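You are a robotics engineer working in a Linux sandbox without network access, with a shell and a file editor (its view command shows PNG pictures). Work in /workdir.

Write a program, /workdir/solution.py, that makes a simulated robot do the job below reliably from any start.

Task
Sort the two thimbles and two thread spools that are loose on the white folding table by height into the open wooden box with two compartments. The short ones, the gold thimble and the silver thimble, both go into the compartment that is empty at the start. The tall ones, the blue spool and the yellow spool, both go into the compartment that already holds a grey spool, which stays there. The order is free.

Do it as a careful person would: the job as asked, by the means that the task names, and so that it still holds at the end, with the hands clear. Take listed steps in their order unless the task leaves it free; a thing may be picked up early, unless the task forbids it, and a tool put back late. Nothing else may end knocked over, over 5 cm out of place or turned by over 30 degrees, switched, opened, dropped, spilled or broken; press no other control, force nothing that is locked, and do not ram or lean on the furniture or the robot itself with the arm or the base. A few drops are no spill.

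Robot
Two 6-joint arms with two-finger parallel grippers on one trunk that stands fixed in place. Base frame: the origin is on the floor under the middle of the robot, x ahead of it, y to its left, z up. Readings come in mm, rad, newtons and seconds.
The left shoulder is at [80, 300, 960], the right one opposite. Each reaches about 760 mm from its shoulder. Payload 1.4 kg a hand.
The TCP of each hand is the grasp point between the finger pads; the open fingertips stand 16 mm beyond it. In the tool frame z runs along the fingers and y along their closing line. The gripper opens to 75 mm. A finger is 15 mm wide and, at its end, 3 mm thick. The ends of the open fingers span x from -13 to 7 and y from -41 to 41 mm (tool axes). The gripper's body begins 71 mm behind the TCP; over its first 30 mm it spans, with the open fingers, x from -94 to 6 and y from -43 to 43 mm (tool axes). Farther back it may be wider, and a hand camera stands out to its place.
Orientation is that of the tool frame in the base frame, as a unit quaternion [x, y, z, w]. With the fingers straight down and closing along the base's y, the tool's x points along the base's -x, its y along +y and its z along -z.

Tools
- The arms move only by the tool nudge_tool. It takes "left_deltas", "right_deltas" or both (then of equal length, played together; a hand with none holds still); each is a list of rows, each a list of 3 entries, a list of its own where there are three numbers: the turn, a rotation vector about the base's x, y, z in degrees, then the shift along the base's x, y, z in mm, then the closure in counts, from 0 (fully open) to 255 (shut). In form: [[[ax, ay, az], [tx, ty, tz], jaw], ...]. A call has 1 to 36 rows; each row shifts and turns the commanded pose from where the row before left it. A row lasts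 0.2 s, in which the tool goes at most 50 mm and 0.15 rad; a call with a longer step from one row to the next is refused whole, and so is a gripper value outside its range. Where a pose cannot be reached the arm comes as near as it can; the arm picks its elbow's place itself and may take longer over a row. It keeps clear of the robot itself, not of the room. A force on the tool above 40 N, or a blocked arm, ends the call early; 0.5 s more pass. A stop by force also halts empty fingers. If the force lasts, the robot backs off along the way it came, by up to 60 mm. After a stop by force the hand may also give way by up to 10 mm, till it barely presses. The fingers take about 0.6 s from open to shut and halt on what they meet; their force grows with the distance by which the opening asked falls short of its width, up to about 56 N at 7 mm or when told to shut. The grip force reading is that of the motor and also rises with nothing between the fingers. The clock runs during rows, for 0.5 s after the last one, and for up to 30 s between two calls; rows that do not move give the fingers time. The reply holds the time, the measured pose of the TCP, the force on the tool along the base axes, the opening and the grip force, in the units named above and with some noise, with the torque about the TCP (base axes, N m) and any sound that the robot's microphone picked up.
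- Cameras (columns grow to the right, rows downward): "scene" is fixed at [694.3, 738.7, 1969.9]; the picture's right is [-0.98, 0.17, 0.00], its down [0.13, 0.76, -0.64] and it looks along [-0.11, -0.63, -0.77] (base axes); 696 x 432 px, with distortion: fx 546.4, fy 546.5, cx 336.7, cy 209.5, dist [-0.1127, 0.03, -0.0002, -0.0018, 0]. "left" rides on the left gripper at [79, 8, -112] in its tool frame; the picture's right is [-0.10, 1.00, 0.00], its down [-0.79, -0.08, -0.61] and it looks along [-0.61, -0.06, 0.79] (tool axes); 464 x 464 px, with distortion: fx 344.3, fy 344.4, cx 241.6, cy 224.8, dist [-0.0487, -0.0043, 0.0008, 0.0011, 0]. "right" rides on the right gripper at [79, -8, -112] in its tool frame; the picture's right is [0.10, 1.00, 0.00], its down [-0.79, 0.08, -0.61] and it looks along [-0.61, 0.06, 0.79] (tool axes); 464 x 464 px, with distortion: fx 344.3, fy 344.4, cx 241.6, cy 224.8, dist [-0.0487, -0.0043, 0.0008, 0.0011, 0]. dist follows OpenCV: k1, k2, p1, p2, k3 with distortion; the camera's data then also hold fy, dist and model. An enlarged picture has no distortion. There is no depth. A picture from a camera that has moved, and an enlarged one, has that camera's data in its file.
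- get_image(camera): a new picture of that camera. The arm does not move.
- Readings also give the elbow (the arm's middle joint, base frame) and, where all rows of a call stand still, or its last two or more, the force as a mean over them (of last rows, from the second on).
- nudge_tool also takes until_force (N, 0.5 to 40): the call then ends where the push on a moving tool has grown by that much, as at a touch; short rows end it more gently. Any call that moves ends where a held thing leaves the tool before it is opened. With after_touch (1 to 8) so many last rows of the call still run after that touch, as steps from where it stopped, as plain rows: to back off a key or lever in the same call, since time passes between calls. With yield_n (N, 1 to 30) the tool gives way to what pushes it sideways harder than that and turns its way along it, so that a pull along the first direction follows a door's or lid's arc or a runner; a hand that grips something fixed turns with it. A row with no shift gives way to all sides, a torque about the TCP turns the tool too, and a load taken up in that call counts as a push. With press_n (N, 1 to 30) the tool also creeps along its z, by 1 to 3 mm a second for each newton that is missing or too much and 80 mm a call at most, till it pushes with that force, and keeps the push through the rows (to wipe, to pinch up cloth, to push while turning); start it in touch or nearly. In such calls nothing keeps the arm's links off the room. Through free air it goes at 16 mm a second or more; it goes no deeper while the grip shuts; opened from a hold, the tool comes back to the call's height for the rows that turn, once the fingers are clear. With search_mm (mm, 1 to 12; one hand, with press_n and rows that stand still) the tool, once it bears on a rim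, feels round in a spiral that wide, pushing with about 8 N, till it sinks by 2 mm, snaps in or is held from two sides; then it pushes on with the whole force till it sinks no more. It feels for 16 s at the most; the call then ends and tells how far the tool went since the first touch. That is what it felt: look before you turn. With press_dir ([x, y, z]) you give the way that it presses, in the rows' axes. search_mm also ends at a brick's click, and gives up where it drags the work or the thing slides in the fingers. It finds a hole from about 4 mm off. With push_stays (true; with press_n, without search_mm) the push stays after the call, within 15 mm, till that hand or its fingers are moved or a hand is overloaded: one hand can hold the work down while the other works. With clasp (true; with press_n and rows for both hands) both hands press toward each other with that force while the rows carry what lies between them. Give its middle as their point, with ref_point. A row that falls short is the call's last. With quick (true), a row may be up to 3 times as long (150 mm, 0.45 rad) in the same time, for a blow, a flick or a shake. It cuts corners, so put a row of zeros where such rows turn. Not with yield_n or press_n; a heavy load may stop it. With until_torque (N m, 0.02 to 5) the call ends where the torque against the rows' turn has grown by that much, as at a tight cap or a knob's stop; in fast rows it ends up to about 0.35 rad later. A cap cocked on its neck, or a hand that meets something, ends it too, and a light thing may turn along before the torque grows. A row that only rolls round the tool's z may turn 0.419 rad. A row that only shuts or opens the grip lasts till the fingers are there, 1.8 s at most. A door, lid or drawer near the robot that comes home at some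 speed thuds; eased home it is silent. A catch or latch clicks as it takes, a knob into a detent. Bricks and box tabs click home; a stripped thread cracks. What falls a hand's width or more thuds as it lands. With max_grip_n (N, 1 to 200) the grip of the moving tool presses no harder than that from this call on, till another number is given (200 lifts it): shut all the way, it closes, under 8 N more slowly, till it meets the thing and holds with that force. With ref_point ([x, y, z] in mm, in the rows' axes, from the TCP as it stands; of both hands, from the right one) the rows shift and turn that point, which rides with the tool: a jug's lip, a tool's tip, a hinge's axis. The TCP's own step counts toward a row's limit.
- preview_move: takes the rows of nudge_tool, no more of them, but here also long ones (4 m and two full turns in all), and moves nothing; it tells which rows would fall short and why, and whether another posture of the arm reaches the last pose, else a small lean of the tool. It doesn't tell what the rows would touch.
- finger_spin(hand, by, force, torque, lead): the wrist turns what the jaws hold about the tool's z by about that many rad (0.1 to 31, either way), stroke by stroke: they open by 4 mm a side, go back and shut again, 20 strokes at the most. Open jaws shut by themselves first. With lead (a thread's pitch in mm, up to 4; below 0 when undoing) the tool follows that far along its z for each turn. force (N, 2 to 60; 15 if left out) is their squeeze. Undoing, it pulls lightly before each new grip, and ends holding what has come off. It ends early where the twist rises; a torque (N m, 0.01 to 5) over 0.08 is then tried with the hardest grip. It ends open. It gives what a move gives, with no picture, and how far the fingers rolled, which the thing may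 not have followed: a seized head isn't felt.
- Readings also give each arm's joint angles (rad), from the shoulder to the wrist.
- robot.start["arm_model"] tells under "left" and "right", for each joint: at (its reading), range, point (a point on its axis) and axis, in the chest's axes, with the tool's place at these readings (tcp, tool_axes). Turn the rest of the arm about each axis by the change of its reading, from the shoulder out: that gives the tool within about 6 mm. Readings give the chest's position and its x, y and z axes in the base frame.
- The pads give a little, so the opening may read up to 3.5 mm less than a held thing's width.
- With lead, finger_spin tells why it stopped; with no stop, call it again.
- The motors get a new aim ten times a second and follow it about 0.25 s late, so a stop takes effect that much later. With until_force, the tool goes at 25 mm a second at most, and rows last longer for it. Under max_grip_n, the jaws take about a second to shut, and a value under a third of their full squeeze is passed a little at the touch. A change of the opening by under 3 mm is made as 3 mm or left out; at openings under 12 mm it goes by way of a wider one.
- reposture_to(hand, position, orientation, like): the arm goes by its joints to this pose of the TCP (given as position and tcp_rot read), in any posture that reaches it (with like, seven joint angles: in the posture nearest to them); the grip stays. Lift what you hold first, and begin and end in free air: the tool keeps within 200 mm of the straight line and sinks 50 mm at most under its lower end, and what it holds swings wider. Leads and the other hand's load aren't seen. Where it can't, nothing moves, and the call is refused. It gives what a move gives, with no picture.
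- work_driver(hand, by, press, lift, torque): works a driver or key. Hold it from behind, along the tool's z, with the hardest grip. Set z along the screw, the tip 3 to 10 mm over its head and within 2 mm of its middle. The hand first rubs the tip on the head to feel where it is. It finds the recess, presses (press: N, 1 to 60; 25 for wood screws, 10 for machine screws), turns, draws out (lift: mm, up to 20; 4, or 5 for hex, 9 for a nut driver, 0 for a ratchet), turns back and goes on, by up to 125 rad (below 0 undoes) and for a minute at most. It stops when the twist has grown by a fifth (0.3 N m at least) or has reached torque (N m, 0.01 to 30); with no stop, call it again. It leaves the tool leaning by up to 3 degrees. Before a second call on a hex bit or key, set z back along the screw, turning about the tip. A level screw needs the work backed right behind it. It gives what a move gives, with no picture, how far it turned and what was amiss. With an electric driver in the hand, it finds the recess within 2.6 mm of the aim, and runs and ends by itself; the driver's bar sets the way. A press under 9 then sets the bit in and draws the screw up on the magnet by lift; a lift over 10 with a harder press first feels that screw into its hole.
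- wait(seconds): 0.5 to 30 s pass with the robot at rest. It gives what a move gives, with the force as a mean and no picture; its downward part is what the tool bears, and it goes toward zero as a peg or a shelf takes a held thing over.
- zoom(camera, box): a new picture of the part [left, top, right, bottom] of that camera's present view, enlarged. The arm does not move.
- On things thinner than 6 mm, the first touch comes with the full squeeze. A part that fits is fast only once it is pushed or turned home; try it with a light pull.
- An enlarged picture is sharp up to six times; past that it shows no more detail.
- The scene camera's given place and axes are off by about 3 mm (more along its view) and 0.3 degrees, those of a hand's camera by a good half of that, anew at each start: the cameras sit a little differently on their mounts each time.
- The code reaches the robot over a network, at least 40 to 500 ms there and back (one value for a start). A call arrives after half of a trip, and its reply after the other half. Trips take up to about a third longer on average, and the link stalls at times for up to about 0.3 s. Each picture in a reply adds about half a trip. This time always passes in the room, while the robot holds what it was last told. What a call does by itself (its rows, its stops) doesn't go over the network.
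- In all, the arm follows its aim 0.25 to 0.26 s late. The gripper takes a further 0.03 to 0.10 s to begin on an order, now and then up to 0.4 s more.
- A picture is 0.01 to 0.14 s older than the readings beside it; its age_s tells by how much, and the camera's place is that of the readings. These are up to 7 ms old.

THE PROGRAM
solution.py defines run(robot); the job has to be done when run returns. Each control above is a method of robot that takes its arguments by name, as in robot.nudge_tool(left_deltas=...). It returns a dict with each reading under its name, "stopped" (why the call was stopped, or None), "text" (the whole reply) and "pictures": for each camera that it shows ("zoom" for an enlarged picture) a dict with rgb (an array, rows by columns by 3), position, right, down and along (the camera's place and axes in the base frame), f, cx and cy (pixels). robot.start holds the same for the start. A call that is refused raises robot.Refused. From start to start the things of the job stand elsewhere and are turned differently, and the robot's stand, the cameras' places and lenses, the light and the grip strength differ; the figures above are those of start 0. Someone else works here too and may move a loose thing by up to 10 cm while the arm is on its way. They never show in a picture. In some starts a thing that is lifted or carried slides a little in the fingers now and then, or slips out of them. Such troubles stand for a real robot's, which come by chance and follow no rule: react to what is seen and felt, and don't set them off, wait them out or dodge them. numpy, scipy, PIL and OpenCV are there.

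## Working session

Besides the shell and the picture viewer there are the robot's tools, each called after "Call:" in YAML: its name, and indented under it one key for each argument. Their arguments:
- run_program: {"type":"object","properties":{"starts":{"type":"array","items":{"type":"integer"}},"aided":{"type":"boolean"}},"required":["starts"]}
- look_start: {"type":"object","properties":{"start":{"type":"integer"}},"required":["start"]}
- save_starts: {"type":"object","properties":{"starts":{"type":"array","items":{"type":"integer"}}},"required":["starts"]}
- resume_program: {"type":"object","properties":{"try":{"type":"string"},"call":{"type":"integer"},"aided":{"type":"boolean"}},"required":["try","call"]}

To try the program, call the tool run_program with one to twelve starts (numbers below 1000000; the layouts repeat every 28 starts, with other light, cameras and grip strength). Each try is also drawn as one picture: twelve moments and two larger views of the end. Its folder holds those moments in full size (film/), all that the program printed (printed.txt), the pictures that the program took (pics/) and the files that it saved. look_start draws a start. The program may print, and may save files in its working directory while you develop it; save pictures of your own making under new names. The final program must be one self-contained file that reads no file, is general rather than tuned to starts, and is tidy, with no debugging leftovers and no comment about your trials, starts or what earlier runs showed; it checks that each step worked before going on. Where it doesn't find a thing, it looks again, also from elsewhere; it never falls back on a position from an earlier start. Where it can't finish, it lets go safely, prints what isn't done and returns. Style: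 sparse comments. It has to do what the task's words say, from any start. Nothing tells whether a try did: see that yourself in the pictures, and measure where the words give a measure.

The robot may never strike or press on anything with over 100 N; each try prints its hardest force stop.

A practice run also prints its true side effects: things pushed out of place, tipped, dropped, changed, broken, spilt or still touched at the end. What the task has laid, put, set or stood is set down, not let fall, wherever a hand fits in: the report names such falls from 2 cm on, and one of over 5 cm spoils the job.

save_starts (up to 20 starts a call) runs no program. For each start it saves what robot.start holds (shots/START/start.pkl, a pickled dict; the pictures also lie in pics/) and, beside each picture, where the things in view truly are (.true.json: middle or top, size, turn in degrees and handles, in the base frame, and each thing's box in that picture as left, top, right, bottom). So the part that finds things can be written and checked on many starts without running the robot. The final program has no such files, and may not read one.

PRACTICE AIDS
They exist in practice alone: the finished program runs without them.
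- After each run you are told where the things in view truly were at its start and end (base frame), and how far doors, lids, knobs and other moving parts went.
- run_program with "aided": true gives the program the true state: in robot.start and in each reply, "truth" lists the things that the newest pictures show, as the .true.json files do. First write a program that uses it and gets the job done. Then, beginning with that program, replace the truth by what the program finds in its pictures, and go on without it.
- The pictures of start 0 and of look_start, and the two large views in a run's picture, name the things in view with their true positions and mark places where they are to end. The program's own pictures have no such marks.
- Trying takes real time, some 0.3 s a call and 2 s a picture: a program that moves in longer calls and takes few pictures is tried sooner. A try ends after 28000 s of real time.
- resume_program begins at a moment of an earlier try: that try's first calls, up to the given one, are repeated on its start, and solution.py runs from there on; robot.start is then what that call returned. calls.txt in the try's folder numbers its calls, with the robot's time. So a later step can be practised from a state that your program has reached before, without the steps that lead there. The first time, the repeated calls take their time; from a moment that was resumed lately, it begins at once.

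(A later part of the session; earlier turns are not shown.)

```bash
cd /workdir/dev; cat src/g_room.py src/h_plan.py src/i_watch.py
```

```text
# ---------------------------------------------------------------- clearances

def line(a, b, step):
    return np.linspace(a, b, int(norm(np.subtract(b, a)) / step) + 2)


def wires(corners, step):
    """Points along the edges of the corners' convex hull."""
    edges = {tuple(sorted(pair)) for face in ConvexHull(corners).simplices for pair in itertools.combinations(face, 2)}
    return np.concatenate([line(corners[a], corners[b], step) for a, b in sorted(edges)])


FINGER_WIRES, RAIL_WIRES = wires(FINGER, 6), wires(RAIL, 9)


def hand(side, width, load=()):
    """The hand with its camera and what it holds as balls (x, y, z, radius) in the tool frame, in mixed order."""
    lens = (88, 8 * SIGN[side], -124)
    parts = [(np.concatenate([*fingers(width, FINGER_WIRES), RAIL_WIRES, np.reshape(load, (-1, 3))]), 0),
             (line((-44, 0, -100), (-44, 0, -200), 14), 33), (line((-15, 0, -105), lens, 6), 6), ([lens], 13)]
    balls = np.concatenate([np.c_[points, np.full(len(points), radius)] for points, radius in parts])
    return np.float32(balls[np.argsort(np.random.default_rng(0).random(len(balls)) - balls[:, 3])])


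class Room:
    """The table, the box and the things, as obstacles; ground is the height that counts as the table's."""

    def __init__(self, box, things, ground=-4.0):
        self.box, self.ground = box, ground
        self.posts = [(*into_box(box, it.place + UP * it.height).tolist(), float(it.spread)) for it in things]

    def distance(self, P):
        x, y, z = np.moveaxis(P, -1, 0)
        ax, ay = abs(x), abs(y)

        def gap(*excesses):
            return np.sqrt(sum(np.maximum(excess, 0) ** 2 for excess in excesses))

        outside = gap(ax - HALF_X, ay - HALF_Y)
        inside = np.minimum(np.minimum(HALF_X - WALL - ax, HALF_Y - WALL - ay), ay - DIVIDER)
        gaps = [gap(np.maximum(outside, inside), z - RIM), gap(74 - x, ay - HALF_Y, z - 240),
                z - self.ground - np.float32(FLOOR) * (outside == 0)]
        gaps += [gap(np.hypot(x - a, y - b) - radius, z - top) for a, b, top, radius in self.posts]
        return np.min(gaps, 0)

    def clearance(self, balls, p, R, need=-np.inf):
        """Least distance of the balls at each tool pose; not exact where it is under need."""
        p, R = np.float32(into_box(self.box, p)), np.float32(turn(2, -self.box[2]) @ R)
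        least = np.where(np.isfinite(p).all(-1), np.inf, -np.inf)
        for part in np.array_split(balls, len(balls) // 40 + 1):
            live = least > need
            P = p[live][:, None] + np.tensordot(R[live], part[:, :3], (2, 1)).swapaxes(1, 2)
            least[live] = np.minimum(least[live], (self.distance(P) - part[:, 3]).min(1))
        return least


# ---------------------------------------------------------------- planning

PAD = np.array([0.0, 0, 9])
MARGIN, AIR, BEST_TILT, PINCH_WIDTH = 3.5, 50.0, rad(40), 40


def corridor(survey, side, room, balls, p, R, back, need=MARGIN):
    """Tool poses from this one up into free air, drawing back by about so much; None if there are none."""
    rise = 100 if compartment(into_box(room.box, p)) and p[2] < TABLE + RIM - 15 else 70
    ways = grid((0, 15, 30), np.arange(-20, 81, 20), rad([-8, 0, 8, 16, 24]))
    share = np.linspace(0, 1, 13)
    P = p + share[:, None] * ((rise + ways[:, :1]) * UP - ways[:, 1:2] * np.cross(R[:, 1], UP))[:, None]
    turned = R @ turn(1, -ways[:, 2:] * share)
    P[np.isnan(survey.joints(side, P, turned, 0.06 * share[:, None])).any((1, 2))] = np.nan
    P[Room(room.box, [], AIR).clearance(balls, P[:, -1], turned[:, -1]) < 12] = np.nan
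    clear = room.clearance(balls, P[:, 1:], turned[:, 1:], need)
    score = np.minimum(clear, 12).mean(1) - (ways[:, 0] + abs(ways[:, 1] - back)) / 30 - 2 * abs(ways[:, 2])
    score[clear.min(1) <= need] = -np.inf
    return (P[score.argmax()], turned[score.argmax()]) if score.max() > -np.inf else None


def route(survey, side, room, balls, start, goal):
    """A posture to go by, so that the hand keeps well clear on its way to the goal."""
    scatter = np.outer(np.linspace(0, 1, 400), (0.3, 0.4, 0.4, 0.4, 0.15, 0.2))
    vias = np.clip((start + goal) / 2 + scatter * survey.random.standard_normal(scatter.shape), LOW, HIGH)
    need = min(18, room.clearance(balls, *survey.tool(side, np.array([start, goal]))).min() - 2)
    for via in vias[np.argsort(travel(side, start, vias) + travel(side, vias, goal))]:
        path = np.concatenate([np.linspace(end, via, int(travel(side, end, via) / 12) + 2) for end in (start, goal)])
        if room.clearance(balls, *survey.tool(side, path), need).min() > need:
            return via
    raise Trouble(f'the {side} arm has no free way')


def ranked(score, allowed):
    return np.flatnonzero(allowed)[np.argsort(-score[allowed])]


def strain(q):
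    """A cost for a wrist turned aside and for an arm near full stretch."""
    return 4 * abs(q[:, 4]) + 10 * np.maximum(LOW[2] + 0.2 - q[:, 2], 0)


def plan_grasp(survey, side, room, thing, variety):
    """How to take a thing: the opening, the ways down and up, and its points in the tool frame."""
    heading, tilt, spare, higher = grid(bearing(side, thing.place) + rad(np.arange(-66, 67, 6)),
                                        rad(np.arange(10, 66, 2)), (5, 8, 13), np.arange(3) * 0.07 * thing.height).T
    R = attitude(heading, tilt)
    level = max(thing.height - 10, 15) if thing.heading is None else max(thing.height / 2, 12.5)
    p = thing.place + np.outer(level + higher, UP) - R @ PAD - R[..., 2] * higher[:, None] / 2
    q = survey.joints(side, p, R)
    p[np.isnan(q).any(1)] = np.nan
    widths = np.minimum(np.ptp(R[..., 1] @ thing.rings().T, axis=1) + 2 * spare, 75).round()
    clear = np.zeros(len(p))
    for width in np.unique(widths):
        clear[widths == width] = room.clearance(hand(side, width), p[widths == width], R[widths == width], MARGIN)
    score = np.minimum(clear, 7.5) + 0.5 * spare - 1.2 * higher - 12 * abs(tilt - BEST_TILT) - strain(q)
    score += variety * survey.random.standard_normal(len(score))
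    if thing.heading is not None:
        score -= 12 * np.sin((2 if thing.shape is SPOOL else 1) * (heading - thing.heading)) ** 2
    for k in ranked(score, clear > MARGIN)[:30]:
        load = (thing.rings() - p[k]) @ R[k]
        down = corridor(survey, side, room, hand(side, widths[k]), p[k], R[k], 60)
        up = down and corridor(survey, side, room, hand(side, np.ptp(load[:, 1]), load), p[k], R[k], 0, 2)
        if up:
            return SimpleNamespace(side=side, thing=thing, width=widths[k], tilt=tilt[k], down=down, up=up, load=load)


def plan_setting(survey, room, grasp, spots, costs, pair, highest):
    """How to set a grasp's load down on one of the spots; with pair, so that another like it still finds room."""
    side, load = grasp.side, grasp.load
    girth = np.ptp(load[:, 1])
    balls = hand(side, girth + 8, load)
    spot, yaw, tilt, fall = grid(range(len(spots)), rad(np.arange(-24, 25, 8)), rad(np.arange(24, 66, 4)),
                                 np.arange(1, highest + 1, 5)).T
    spot = spot.astype(int)
    R = attitude(bearing(side, spots[spot]) + yaw, tilt)
    p = spots[spot] - R @ load.mean(0)
    p[:, 2] = spots[spot, 2] + fall - (R[:, 2] @ load.T).min(1)
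    q = survey.joints(side, p, R)
    tips = p[:, 2] + (R[:, 2] @ FINGER.T).min(1) - spots[spot, 2] - LINING * (spots[spot, 2] > TABLE)
    p[np.isnan(q).any(1) | (abs(tilt - grasp.tilt) > rad(21)) | (tips < -1.5)] = np.nan
    clear = room.clearance(balls, p, R, MARGIN)
    score = np.minimum(clear, 7) - 0.7 * fall - 14 * abs(tilt - grasp.tilt) - strain(q) - costs[spot]
    best = ranked(score, clear > MARGIN)
    best = best[np.sort(np.unique(spot[best], return_index=True)[1])]
    if pair and len(best):
        offset = spots[spot[best], None] - spots[spot[best]]
        aside, beyond = (np.sum(offset * axis, -1) for axis in (R[best, :, 1], np.cross(R[best, :, 1], UP)))
        second = np.where((beyond > girth + 7) | (abs(aside) > girth + 18), score[best], -np.inf).max(1)
        best = best[ranked(score[best] + second, np.isfinite(second))]
    for k in best[:15]:
        way = corridor(survey, side, room, balls, p[k], R[k], 20, MARGIN - 1)
        if way:
            lower = p[k] - np.outer(np.linspace(0, min(fall[k] + 1, tips[k] + 3, 6), 7), UP)
            free = room.clearance(hand(side, girth + 8), lower, R[[k] * 7]) > MARGIN - 1.5
            way[0][0] = lower[free & np.isfinite(survey.joints(side, lower, R[[k] * 7], -0.03)).all(1)][-1]
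            return SimpleNamespace(way=way, spot=spots[spot[k]], width=girth + 8)


def plan_haul(survey, things, box, goal):
    """How to pinch one of the box's walls and slide the box to the goal."""
    x, y, depth, tilt = grid(np.arange(-55, 10, 5), (WALL / 2 - HALF_Y, 0, HALF_Y - WALL / 2), (0, 4, 8, 12),
                             rad(np.arange(30, 70, 3))).T
    stages = np.linspace(box, goal, 9)
    P = np.stack([from_box(stage, np.c_[x, y, RIM - depth]) for stage in stages], 1)
    R = attitude(stages[:, 2], tilt[:, None])
    plans = []
    for side in SIGN:
        balls, q = hand(side, PINCH_WIDTH), survey.joints(side, P, R, 0.05)
        clear = np.where(np.isnan(q).any((1, 2)), -np.inf, np.inf)
        for k, stage in enumerate(stages):
            live = clear > MARGIN
            clear[live] = np.minimum(clear[live], Room(stage, things).clearance(balls, P[live, k], R[live, k], MARGIN))
        score = np.minimum(clear, 8) + 0.6 * depth - abs(y) / 30 - 5 * tilt - strain(q[:, 0]) - strain(q[:, -1])
        for k in ranked(score, clear > MARGIN)[:10]:
            down, up = (corridor(survey, side, Room(stages[j], things), balls, P[k, j], R[k, j], 40) for j in (0, -1))
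            if down and up:
                plans.append(SimpleNamespace(side=side, down=down, along=(P[k], R[k]), up=up, score=score[k]))
                break
    return max(plans, key=lambda plan: plan.score, default=None)


def plan_view(survey, arm, room, targets, distance, shunned=()):
    """A posture in free air from which the hand's camera sees many of the targets, from about that distance."""
    middle = targets.mean(0)
    q = np.array([bearing(arm.side, middle), 0.3, 1.5, 0.6, 0, 0]) + survey.random.standard_normal((30000, 6)) * (
        0.3, 0.5, 0.5, 0.6, 0.35, 0.7)
    q = q[((q > LOW + 0.1) & (q < HIGH - 0.1)).all(1)]
    p, R = survey.tool(arm.side, q)
    camera = arm.first_view.camera.moved(*arm.first_view.mount)
    eye, local = p + R @ camera.p, (targets - p[:, None]) @ R
    near = cv2.dilate(arm.first_view.hidden, np.ones((41, 41), np.uint8))
    seen = (camera.depth(local) > 60) & (sample(near, camera.pixel(local)) == 0)
    seen &= in_sight(room.box, eye[:, None], targets)
    reach = norm(eye - middle, axis=1)
    score = 3 * seen.mean(1) + (eye[:, 2] - middle[2]) / reach - 2 * abs(np.log(reach / distance))
    score -= travel(arm.side, arm.q, q) / 1200
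    for place in shunned:
        score -= np.maximum(1 - norm(eye - place, axis=1) / 120, 0)
    best = ranked(score, seen.any(1) & (p[:, 0] > 280) & (p[:, 1] * SIGN[arm.side] > -120))[:400]
    best = best[room.clearance(hand(arm.side, 75)[::2], p[best], R[best], 30) > 30]
    return q[best[0]] if len(best) else None


# ---------------------------------------------------------------- keeping track of the things

GREY, LOOSE = 'grey spool', ('blue spool', 'yellow spool', 'gold thimble', 'silver thimble')
FOUND, FOLLOWED, CERTAIN = 0.45, 0.36, 0.62


class Watch:
    """All sightings of the things, each with the weight of the pictures that bear it out."""

    def __init__(self, survey):
        self.survey, self.sightings, self.boxed, self.tumbled = survey, [], set(), set()

    def best(self, name):
        return max((it for it in self.sightings if it.name == name), key=lambda it: it.weight, default=None)

    def forget(self, name):
        self.sightings = [thing for thing in self.sightings if thing.name != name]

    def half(self, thing):
        return compartment(into_box(self.survey.box, thing.place))

    def on_table(self, P):
        return (gap_to_box(self.survey.box, P) > 4) & (P[:, 0] > FRONT - 50) & (P[:, 0] < 900) & (abs(P[:, 1]) < 560)

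    def in_box(self, P):
        return compartment(into_box(self.survey.box, P)) != 0

    def matches(self, finder, name):
        fallen = name in self.boxed | self.tumbled
        if fallen or name == GREY:
            for lying in (False, True)[:1 + fallen]:
                yield from finder.find(name, self.in_box, TABLE + FLOOR, lying)
        if name != GREY:
            for lying in (False, True)[:1 + (name in self.tumbled)]:
                for hit in finder.find(name, self.on_table, TABLE, lying):
                    doubtful = hit.place[0] < FRONT + 10 and finder.bare_around(hit) < 0.4
                    if not doubtful and hit.score > CERTAIN * (lying and name.startswith('silver')):
                        yield hit

    def hits(self, finder, names, stowed):
        """What the view shows; of matches that cover each other in the picture, only the best."""
        eye, kept = finder.camera.p, []
        followed = (finder.refine(thing) for thing in self.sightings if thing.name in names)
        hits = [hit for hit in followed if hit.score > FOLLOWED]
        hits += [hit for name in names for hit in self.matches(finder, name) if hit.score > FOUND]
        for hit in sorted(hits, key=lambda hit: -hit.score - 0.3 * (hit.shape is SPOOL) - 0.04 * (hit.heading is None)):
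            rivals = [other for other in stowed if hit.shape is THIMBLE or norm(hit.place - other.place) < 20]
            if not any(other.covers(eye, hit.centre) for other in kept + rivals):
                kept.append(hit)
        return kept

    def observe(self, view, names, stowed=()):
        camera = self.survey.camera(view)
        finder = Finder(view, camera, self.survey.box)
        hits, missed = self.hits(finder, names, stowed), [thing for thing in self.sightings if thing.name in names]
        for hit in hits:
            sight = hit.centre - camera.p
            across = min(1 + 0.004 * norm(sight), 3.5)
            along = min(across * norm(sight) / max(-sight[2], 1), 1 + 0.04 * norm(sight))
            ahead = sight[:2] / norm(sight[:2])
            hit.cov = across ** 2 * np.eye(2) + max(along ** 2 - across ** 2, 0) * np.outer(ahead, ahead)
            hit.weight = hit.score - 0.3
            for thing in missed:
                shift, spread = (hit.place - thing.place)[:2], thing.cov + hit.cov + np.eye(2)
                if thing.name == hit.name and shift @ np.linalg.solve(spread, shift) < 16:
                    gain = (thing.cov + np.eye(2)) @ np.linalg.inv(spread)
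                    thing.place[:2] += gain @ shift
                    thing.cov, thing.heading = gain @ hit.cov, hit.heading
                    thing.weight += hit.weight
                    missed.remove(thing)
                    break
            else:
                hit.place[2] = TABLE + FLOOR * (hit.sunk > 0)
                self.sightings.append(hit)
        for thing in missed:
            plain = finder.visible(thing.rings()).mean() > 0.9 and not any(
                hit.name != thing.name and hit.covers(camera.p, thing.centre) and hit.shape is SPOOL and
                camera.depth(hit.centre) < camera.depth(thing.centre) for hit in hits)
            if plain and thing.name != GREY and camera.depth(thing.centre) < 280:
                self.sightings.remove(thing)
            elif plain:
                thing.weight /= 2
```

```bash
cd /workdir/dev; cat src/j_job.py
```

```text
# ---------------------------------------------------------------- the job

THIMBLE_REACH, SPOOL_REACH = 575.0, 590.0


def lane(thing):
    """Where a hand comes from to take the thing."""
    base = min(map(foot, SIGN), key=lambda base: norm(base - thing.place))
    return thing.place + np.outer(np.linspace(0, 0.25, 8), (base - thing.place) * (1, 1, 0))


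class Job:
    def __init__(self, robot):
        self.robot, self.survey = robot, Survey(robot.start)
        self.arms = {side: Arm(robot, self.survey, side) for side in SIGN}
        self.watch = Watch(self.survey)
        self.searches = {name: self.search(name) for name in SHAPES}
        self.stowed, self.tries = {}, dict.fromkeys(SHAPES, 0)
        self.held = self.home = self.goal = self.table = self.tall_half = None
        self.hauls, self.lag = 0, 0.05
        self.fall = 6  # How far above a compartment's floor the plans may let go.

    @property
    def box(self):
        return self.survey.box

    @property
    def todo(self):
        return [name for name in LOOSE if name not in self.stowed]

    def half(self, name):
        return self.tall_half if SHAPES[name] is SPOOL else -self.tall_half

    def riding(self, thing, box):
        """The thing where it would be if the box had this pose."""
        if self.watch.half(thing):
            thing = copy.copy(thing)
            thing.place = from_box(box, into_box(self.box, thing.place))
        return thing

    def contents(self, box):
        return [Thing(name, from_box(box, place), heading) for name, (place, heading) in self.stowed.items()]

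    def room(self, box, but=None):
        loose = [self.riding(thing, box) for thing in self.watch.sightings if thing.name != but]
        return Room(box, self.contents(box) + loose)

    # ------------------------------------------------------------ getting about

    def hand(self, arm):
        return hand(arm.side, arm.width, self.held.load if self.held and self.held.side == arm.side else ())

    def rise(self, arm):
        """Brings the hand up into free air, unless it is there."""
        balls, (p, R) = self.hand(arm), arm.pose
        if Room(self.box, [], AIR).clearance(balls, p[None], R[None]) < 6:
            rooms = (self.room(self.box), 2), (Room(self.box, []), 1), (Room(self.box, []), -20)
            ways = (corridor(self.survey, arm.side, room, balls, p, R, 20, need) for room, need in rooms)
            way = next(filter(None, ways), None)
            if way is None:
                raise Trouble(f'the {arm.side} hand has no way up')
            arm.follow(way[0][1:], way[1][1:])

    def go(self, arm, posture):
        if np.isnan(posture).any():
            raise Trouble(f'the {arm.side} arm is too short')
        if travel(arm.side, arm.q, posture) > 15:
            self.rise(arm)
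            room = Room(self.box, [], AIR)
            arm.move(route(self.survey, arm.side, room, self.hand(arm)[::2], arm.q, posture), posture)

    def rest(self, but=None):
        for arm in self.arms.values():
            if arm is not but:
                self.go(arm, inverse(arm.side, np.array([250, 330 * SIGN[arm.side], 945]), attitude(0, 0)))

    def approach(self, arm, way):
        self.rest(but=arm)
        self.go(arm, self.survey.joints(arm.side, way[0][-1], way[1][-1], -0.03))

    # ------------------------------------------------------------ looking

    def scene(self, points=None):
        if points is None:
            return View(self.robot.get_image(camera='scene')['pictures']['scene'], self.box)
        picture = self.robot.start['pictures']['scene']
        u, size = Camera(picture).pixel(points), np.array(picture['rgb'].shape[1::-1]) - 1
        half = size * np.clip(((np.ptp(u, axis=0) + 16) / size).max(), 1 / 6, 1) / 2
        middle = np.clip((u.min(0) + u.max(0)) / 2, half, size - half)
        window = np.r_[middle - half, middle + half].astype(int).tolist()
        return View(self.robot.zoom(camera='scene', box=window)['pictures']['zoom'], self.box)

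    def box_corners(self):
        return from_box(self.box, grid((-HALF_X, HALF_X), (-HALF_Y, HALF_Y), (0, RIM)))

    def study(self, view):
        """Takes in what the view shows, and tells whether the box was where expected."""
        fits = self.survey.update(view)
        held = self.held and self.held.thing.name
        names = [name for name in SHAPES if name not in self.stowed and name != held]
        self.watch.observe(view, names, self.contents(self.box))
        return fits

    def face(self, arm, targets, distance, shunned=()):
        posture = plan_view(self.survey, arm, Room(self.box, [], AIR), targets, distance, shunned)
        if posture is None:
            raise Trouble(f'the {arm.side} camera has no place to look from')
        self.rest(but=arm)
        self.go(arm, posture)

    def find_box(self):
        for arm in (None, None, *self.arms.values()):
            if arm:
                self.go(arm, inverse(arm.side, np.array([360, 240 * SIGN[arm.side], 1060]),
                                     attitude(-0.4 * SIGN[arm.side], rad(25))))
            view = arm.look() if arm else self.scene()
            score, pose = search_box(view, self.survey.camera(view))
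            if score > 0.5:
                self.survey.expect_box(pose, 30 if arm else 12, 0.06)
                if self.survey.update(view):
                    return
            self.rest()
        raise Trouble('the box was not found')

    def check_box(self, arm, way):
        """Looks at the box from the top of a way, and gives its pose."""
        if not self.study(arm.look()) and not self.survey.update(self.scene(self.box_corners())):
            self.rest()
            self.find_box()
            self.approach(arm, way)
        return self.box

    def calibrate(self, arm):
        eyes, fits = [], 0
        while fits < 2:
            if len(eyes) == 6:
                raise Trouble(f"the {arm.side} camera's pictures don't match the box")
            targets = np.r_[self.box_corners(), from_box(self.box, grid((-160, 90), (-130, 130), (0, 200)))]
            self.face(arm, targets, 400 - 40 * fits, eyes)
            view = arm.look()
            eyes.append(view.camera.p)
            if self.survey.update(view):
                fits += 1
                self.watch.observe(view, LOOSE)

    def scan_box(self):
        self.rest()
        return self.study(self.scene(self.box_corners()))

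    def scan(self):
        """Looks the table over with the scene camera."""
        self.rest()
        for y in (-200, 70, 340):
            self.study(self.scene(grid((460, 830), (y - 155, y + 155), [TABLE + 15])))

    def inspect(self, area, distance, eyes, arm=None):
        """Looks at an area with a hand's camera, from elsewhere than the eyes."""
        arm = arm or min(self.arms.values(), key=lambda arm: norm(area.mean(0) - foot(arm.side)))
        self.face(arm, area, distance, eyes)
        view = arm.look()
        eyes.append(view.camera.p)
        self.study(view)

    def box_floor(self, half):
        return from_box(self.box, grid((-45, 0, 45), half * np.array([25, 65, 105]), [20]))

    def search(self, name, lost_at=None):
        """Yields ever further looks that may show a lost thing, the likeliest first."""
        eyes = []
        for _ in range(3):
            yield self.scan_box
            if name != GREY:
                yield self.scan
                self.watch.tumbled.add(name)
            areas = [self.box_floor(half) for half in (1, -1)]
            for x, y in grid((560, 720), (-260, -60, 140, 340)) if name != GREY else ():
                patch = grid((x - 70, x, x + 70), (y - 90, y, y + 90), [TABLE + 10])
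                areas.append(patch[gap_to_box(self.box, patch) > 10])
            areas = [area for area in areas if len(area) > 2]
            if lost_at is not None:
                areas.sort(key=lambda area: norm(area.mean(0) - lost_at))
            for area in areas:
                yield functools.partial(self.inspect, area, 270, eyes)

    def lose(self, name, place):
        self.watch.tumbled.add(name)
        self.searches[name] = self.search(name, place)

    def find(self, name):
        while not self.watch.best(name):
            look = next(self.searches[name], None)
            if look is None:
                break
            look()
        return self.watch.best(name)

    def litter(self, P):
        """Where the scene picture shows something other than bare table."""
        camera = self.survey.camera(self.table)
        seen = in_sight(self.box, camera.p, P) & (gap_to_box(self.box, P) > 10)
        return seen & ~bare(sample(self.table.colour, camera.pixel(P)))

    def get_to_know(self):
        self.find_box()
        for arm in self.arms.values():
            self.calibrate(arm)
        self.scan()
        self.table = self.scene()
        grey = self.find(GREY)
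        if grey is None:
            raise Trouble('the grey spool was not found')
        self.tall_half = self.watch.half(grey)
        self.stow(grey)

    def stow(self, thing):
        self.stowed[thing.name] = into_box(self.box, thing.place), thing.heading
        self.watch.forget(thing.name)

    # ------------------------------------------------------------ taking and setting down

    def grasps(self, thing, box):
        room, thing = self.room(box, thing.name), self.riding(thing, box)
        found = (plan_grasp(self.survey, side, room, thing, self.tries[thing.name] // 2) for side in SIGN)
        return sorted(filter(None, found), key=lambda grasp: norm(thing.place - foot(grasp.side)))

    def stowing(self, grasp, box, highest):
        name = grasp.thing.name
        spots = from_box(box, grid(np.arange(-54, 37, 6), self.half(name) * np.arange(18, 109, 6), [FLOOR]))
        costs = np.maximum(46 - norm(spots - from_box(box, self.stowed[GREY][0]), axis=1), 0) / 2
        pair = sum(SHAPES[other] is SHAPES[name] for other in self.todo) > 1
        return plan_setting(self.survey, self.room(box, name), grasp, spots, costs, pair, highest)

    def gap_to_haul(self, P, goal):
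        return np.min([gap_to_box(stage, P) for stage in np.linspace(self.box, goal, 8)], 0)

    def parking(self, grasp):
        """A place on the table that is out of the way and easy to take a thing from."""
        spots = grid(np.arange(FRONT + 25, 720, 15), np.arange(-400, 450, 15), [TABLE])
        gap = self.gap_to_haul(spots, self.box if self.goal is None else self.goal)
        reach = norm((spots - foot(grasp.side))[:, :2], axis=1)
        lanes = np.concatenate([lane(thing) for thing in self.watch.sightings] + [[foot(grasp.side)]])
        apart = norm(spots[:, None] - lanes, axis=2).min(1)
        costs = 8 * self.litter(spots[:, None] + grid((-22, 0, 22), (-22, 0, 22), [0])).mean(1)
        costs += norm(spots - grasp.thing.place, axis=1) / 60 + np.maximum(70 - np.minimum(gap, apart - 20), 0) / 12
        costs += np.maximum(FRONT + 50 - spots[:, 0], 0) / 12
        best = ranked(-costs, (gap > 40) & (apart > 55) & (reach > 400) & (reach < 640))[:60]
        return plan_setting(self.survey, self.room(self.box), grasp, spots[best], costs[best], False, 1)

    def holds(self, grasp):
        girth = np.ptp(grasp.load[:, 1])
        return 0.45 * girth < self.arms[grasp.side].width < girth + 4

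    def aim(self, grasp, planned):
        """Looks at the thing, and gives the shift of the grasp that meets it or, at full stretch, nearly."""
        thing, (P, R) = grasp.thing, grasp.down
        self.study(self.arms[grasp.side].look())
        if thing not in self.watch.sightings or norm(thing.place - planned) > 15:
            raise Trouble(f'the {thing.name} is not where it was')
        room, balls = self.room(self.box, thing.name), hand(grasp.side, grasp.width)
        for short in (0, 2, 4, 6):
            shift = thing.place - planned - short * np.cross(R[0, :, 1], UP)
            reached = np.isfinite(self.survey.joints(grasp.side, P + shift, R, -0.03)).all()
            if reached and room.clearance(balls, P + shift, R).min() > 1:
                return shift
        raise Trouble(f'the way to the {thing.name} is not free')

    def take(self, grasp):
        arm, thing, (P, R) = self.arms[grasp.side], grasp.thing, grasp.down
        planned = thing.place.copy()
        self.tries[thing.name] += 1
        self.approach(arm, grasp.down)
        arm.grip(grasp.width)
        arm.follow(P[:3:-1] + self.aim(grasp, planned), R[:3:-1], tolerance=4)
        shift = self.aim(grasp, planned)
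        arm.follow(P[4::-1] + shift, R[4::-1], pace=10, tolerance=2.2)
        arm.grip(0)
        self.watch.forget(thing.name)
        if not self.holds(grasp):
            self.lose(thing.name, thing.place)
            arm.grip(grasp.width)
            raise Trouble(f'the {thing.name} was missed')
        p, turned = arm.pose
        grasp.load = (thing.rings() - p) @ turned
        grasp.load[:, 1] -= grasp.load[:, 1].mean()
        grasp.up = grasp.up[0] + shift, grasp.up[1]
        self.held = grasp
        arm.follow(grasp.up[0][1:], grasp.up[1][1:])

    def set_down(self, setting):
        grasp, (P, R) = self.held, setting.way
        arm, thing = self.arms[grasp.side], Thing(grasp.thing.name, setting.spot)
        for stage, options in ((slice(None, 7, -1), {'tolerance': 3}), (slice(7, 1, -1), {'pace': 12, 'tolerance': 3}),
                               (slice(1, None, -1), {'pace': 8})):
            arm.follow(P[stage], R[stage], **options)
            if not self.holds(grasp):
                raise Trouble(f'the {thing.name} slipped out')
        arm.grip(setting.width)
        if grasp.thing.heading is not None:
            thing.heading = grasp.thing.heading + Rotation.from_matrix(R[0] @ grasp.down[1][0].T).as_euler('xyz')[2]
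        self.held, self.searches[thing.name] = None, self.search(thing.name, thing.place)
        self.watch.sightings.append(thing)
        arm.follow(P[1:], R[1:])
        return thing

    def put_back(self):
        setting = SimpleNamespace(way=self.held.up, spot=self.held.thing.place, width=self.held.width)
        self.approach(self.arms[self.held.side], setting.way)
        self.set_down(setting)

    def unload(self):
        """Sets the held thing down in its compartment or, if that is out of reach, on the table."""
        arm, box = self.arms[self.held.side], self.box
        setting = self.stowing(self.held, box, self.fall + 5) or self.parking(self.held)
        if setting is None:
            return self.put_back()
        self.approach(arm, setting.way)
        if not self.holds(self.held):
            raise Trouble(f'the {self.held.thing.name} slipped out')
        if setting.spot[2] == TABLE:
            return self.set_down(setting)
        self.watch.boxed.add(self.held.thing.name)
        shift = from_box(self.check_box(arm, setting.way), into_box(box, setting.spot)) - setting.spot
        if norm(shift) > 8:
            raise Trouble('the box is not where it was')
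        setting.way, setting.spot = (setting.way[0] + shift, setting.way[1]), setting.spot + shift
        self.confirm(arm, self.set_down(setting))

    def confirm(self, arm, thing):
        """Looks where a thing that was let go inside its compartment has come to rest."""
        half, eyes, seen = self.half(thing.name), [], []
        arm.grip(60)
        for area in (thing.rings()[::3], self.box_floor(half), self.box_floor(half)):
            self.inspect(area, 220, eyes, arm)
            seen = [it for it in self.watch.sightings if it.name == thing.name and self.watch.half(it) == half]
            if any(it.weight > 0.1 for it in seen):
                break
        self.stow(max(seen, key=lambda it: it.weight, default=thing))

    # ------------------------------------------------------------ drawing the box near and putting it back

    def in_the_way(self, things, goal):
        return [thing for thing in things if not self.watch.half(thing) and
                self.gap_to_haul(thing.place, goal) < min(thing.spread + 14, gap_to_box(self.box, thing.place) - 1)]

    def choose_goal(self, grasps):
        """The pose of the box that serves the most things, for the least shifting and clearing."""
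        at_hand = [thing for thing in grasps if grasps[thing]]
        step = 10 if at_hand else 30
        goals = self.box + grid(np.arange(-240, 31, step), np.arange(-150, 91, step), [0])
        goals = goals[(goals[:, 0] - HALF_X > FRONT - 10) & (norm(goals - self.box, axis=1) > 15)]
        costs, served = norm(goals - self.box, axis=1), np.zeros(len(goals))
        for k, goal in enumerate(goals):
            costs[k] += sum(70 if grasps[thing] else np.inf for thing in self.in_the_way(grasps, goal))
            costs[k] += 400 * self.litter(from_box(goal, grid(np.arange(-60, 61, 30), (-140, 140), [0]))).mean()
        for thing in at_hand:
            wall = goals[:, :2] + (WALL - HALF_X, HALF_Y / 2 * self.half(thing.name))
            reach = np.min([norm(wall - foot(grasp.side)[:2], axis=1) for grasp in grasps[thing]], 0)
            served += reach < (SPOOL_REACH if thing.shape is SPOOL else THIMBLE_REACH)

        def serves(goal, thing):
            if not grasps[thing]:
                return self.grasps(thing, goal)
            return any(self.stowing(grasp, goal + (5, 0, 0), self.fall) for grasp in grasps[thing])

        best = goals[ranked(1000 * served - costs, np.isfinite(costs))]
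        for enough, some in ((all, best[:30]), (any, best[:60:2])) if at_hand else ((any, best),):
            for goal in some:
                if enough(serves(goal, thing) for thing in at_hand or grasps):
                    if plan_haul(self.survey, [], self.box, goal):
                        return goal
        return None

    def haul(self, goal):
        """Slides the box, aiming beyond the goal by what it is likely to lag behind the hand."""
        beyond = np.clip(self.lag * (goal - self.box), -18, 18) * (1, 1, 0)
        plans = (plan_haul(self.survey, self.watch.sightings, self.box, goal + extra) for extra in (beyond, 0))
        plan = next(filter(None, plans), None)
        if plan is None:
            raise Trouble('there is no way to slide the box')
        arm, before = self.arms[plan.side], self.box
        self.approach(arm, plan.down)
        arm.grip(PINCH_WIDTH)
        shift = np.r_[(self.check_box(arm, plan.down) - before)[:2], 0]
        if norm(shift) > 10 or self.in_the_way(self.watch.sightings, goal):
            raise Trouble('things have changed around the box')
        arm.follow(plan.down[0][::-1] + shift, plan.down[1][::-1], pace=12, tolerance=3)
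        before, start, bias = self.box, arm.pose[0], arm.bias
        self.home = before if self.home is None else self.home
        self.watch.sightings = [thing for thing in self.watch.sightings if not self.watch.half(thing)]
        try:
            arm.grip(0, force=45)
            if not 3 < arm.width < 12:
                raise Trouble("the box's wall was missed")
            arm.follow(plan.along[0][1:] + shift, plan.along[1][1:], pace=6, tolerance=5)
        finally:
            self.survey.expect_box(before + np.r_[(arm.pose[0] - start)[:2], 0], 10, 0.1)
            arm.bias = bias
            arm.move(arm.q)
            arm.grip(PINCH_WIDTH)
        arm.follow(plan.up[0][1:] + arm.pose[0] - plan.up[0][0], plan.up[1][1:])
        self.rest()
        self.table = self.scene()
        if not self.survey.update(self.scene(self.box_corners())):
            self.find_box()

    def draw_near(self, grasps):
        """One step toward having the box where the things can be set down in it."""
        for thing in grasps:
            if not grasps[thing] and not thing.inspected:
                thing.inspected = True
                self.tries[thing.name] += 1
                return self.inspect(thing.rings()[::3], 220, [])
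        if self.goal is None and self.hauls < 5:
            self.goal = self.choose_goal(grasps)
        if self.goal is None:
            self.fall = 26
            self.watch.sightings = [thing for thing in self.watch.sightings if grasps.get(thing)]
            raise Trouble('the things left and the box are not both within reach')
        blocking = self.in_the_way(grasps, self.goal)
        blocking += [thing for thing in grasps if grasps[thing] and not self.grasps(thing, self.goal)]
        if not blocking and not plan_haul(self.survey, self.watch.sightings, self.box, self.goal):
            blocking = [thing for thing in grasps if thing.place[0] < self.box[0] - HALF_X]
        for thing in blocking:
            if grasps[thing] and self.tries[thing.name] < 6:
                return self.take(min(grasps[thing], key=lambda it: not self.stowing(it, self.goal, self.fall)))
        goal, self.goal, self.hauls = self.goal, None, self.hauls + 1
        self.haul(goal)
        self.fall = max(self.fall, 11)

    def box_astray(self, limit=22):
        error = np.zeros(3) if self.home is None else self.box - self.home
        return norm(error[:2]) > limit or abs(error[2]) > limit / 140

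    def return_box(self):
        self.haul(self.home)
        if self.box_astray():
            self.lag = 0.7
            raise Trouble('the box stopped short of its place')

    # ------------------------------------------------------------ the whole

    def step(self):
        if self.held:
            return self.unload()
        things = [thing for thing in map(self.find, self.todo) if thing]
        if not things:
            raise Trouble('nothing more was found')
        for thing in things:
            if self.watch.half(thing) == self.half(thing.name):
                return self.stow(thing)
        grasps = {}
        for thing in sorted(things, key=lambda it: (self.tries[it.name] // 3, it.shape is SPOOL, it.place[0])):
            grasps[thing] = self.grasps(thing, self.box)
            for grasp in grasps[thing]:
                if self.stowing(grasp, self.box, self.fall):
                    return self.take(grasp)
        self.draw_near(grasps)

    def recover(self):
        """Notes a thing that has slipped out, and brings the hands into free air."""
        if self.held and not self.holds(self.held):
            self.lose(self.held.thing.name, self.arms[self.held.side].pose[0])
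            self.held = None
        for arm in self.arms.values():
            self.rise(arm)
            if arm.width < 20 and not self.held:
                arm.grip(60)

    def persist(self, action, needed, patience):
        """Repeats the action while it is needed, through so many troubles."""
        for _ in range(50):
            try:
                self.recover()
                if patience <= 0 or not needed():
                    return
                action()
            except Exception as trouble:
                print('Trouble:', trouble)
                patience -= 1

    def work(self):
        self.persist(self.get_to_know, lambda: self.tall_half is None, 2)
        self.persist(self.step, lambda: self.tall_half and (self.held or any(map(self.find, self.todo))), 14)
        self.persist(self.put_back, lambda: self.held, 3)
        self.persist(self.return_box, lambda: self.box_astray() and not self.held, 5)
        self.rest()


def run(robot):
    job = Job(robot)
    try:
        job.work()
    except (Trouble, robot.Refused) as trouble:
        print('Giving up:', trouble)
    for name in job.todo:
        print(f'Not done: the {name} is not in its compartment.')
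    if job.box_astray(40):
        print('Not done: the box is not back in its place.')
```

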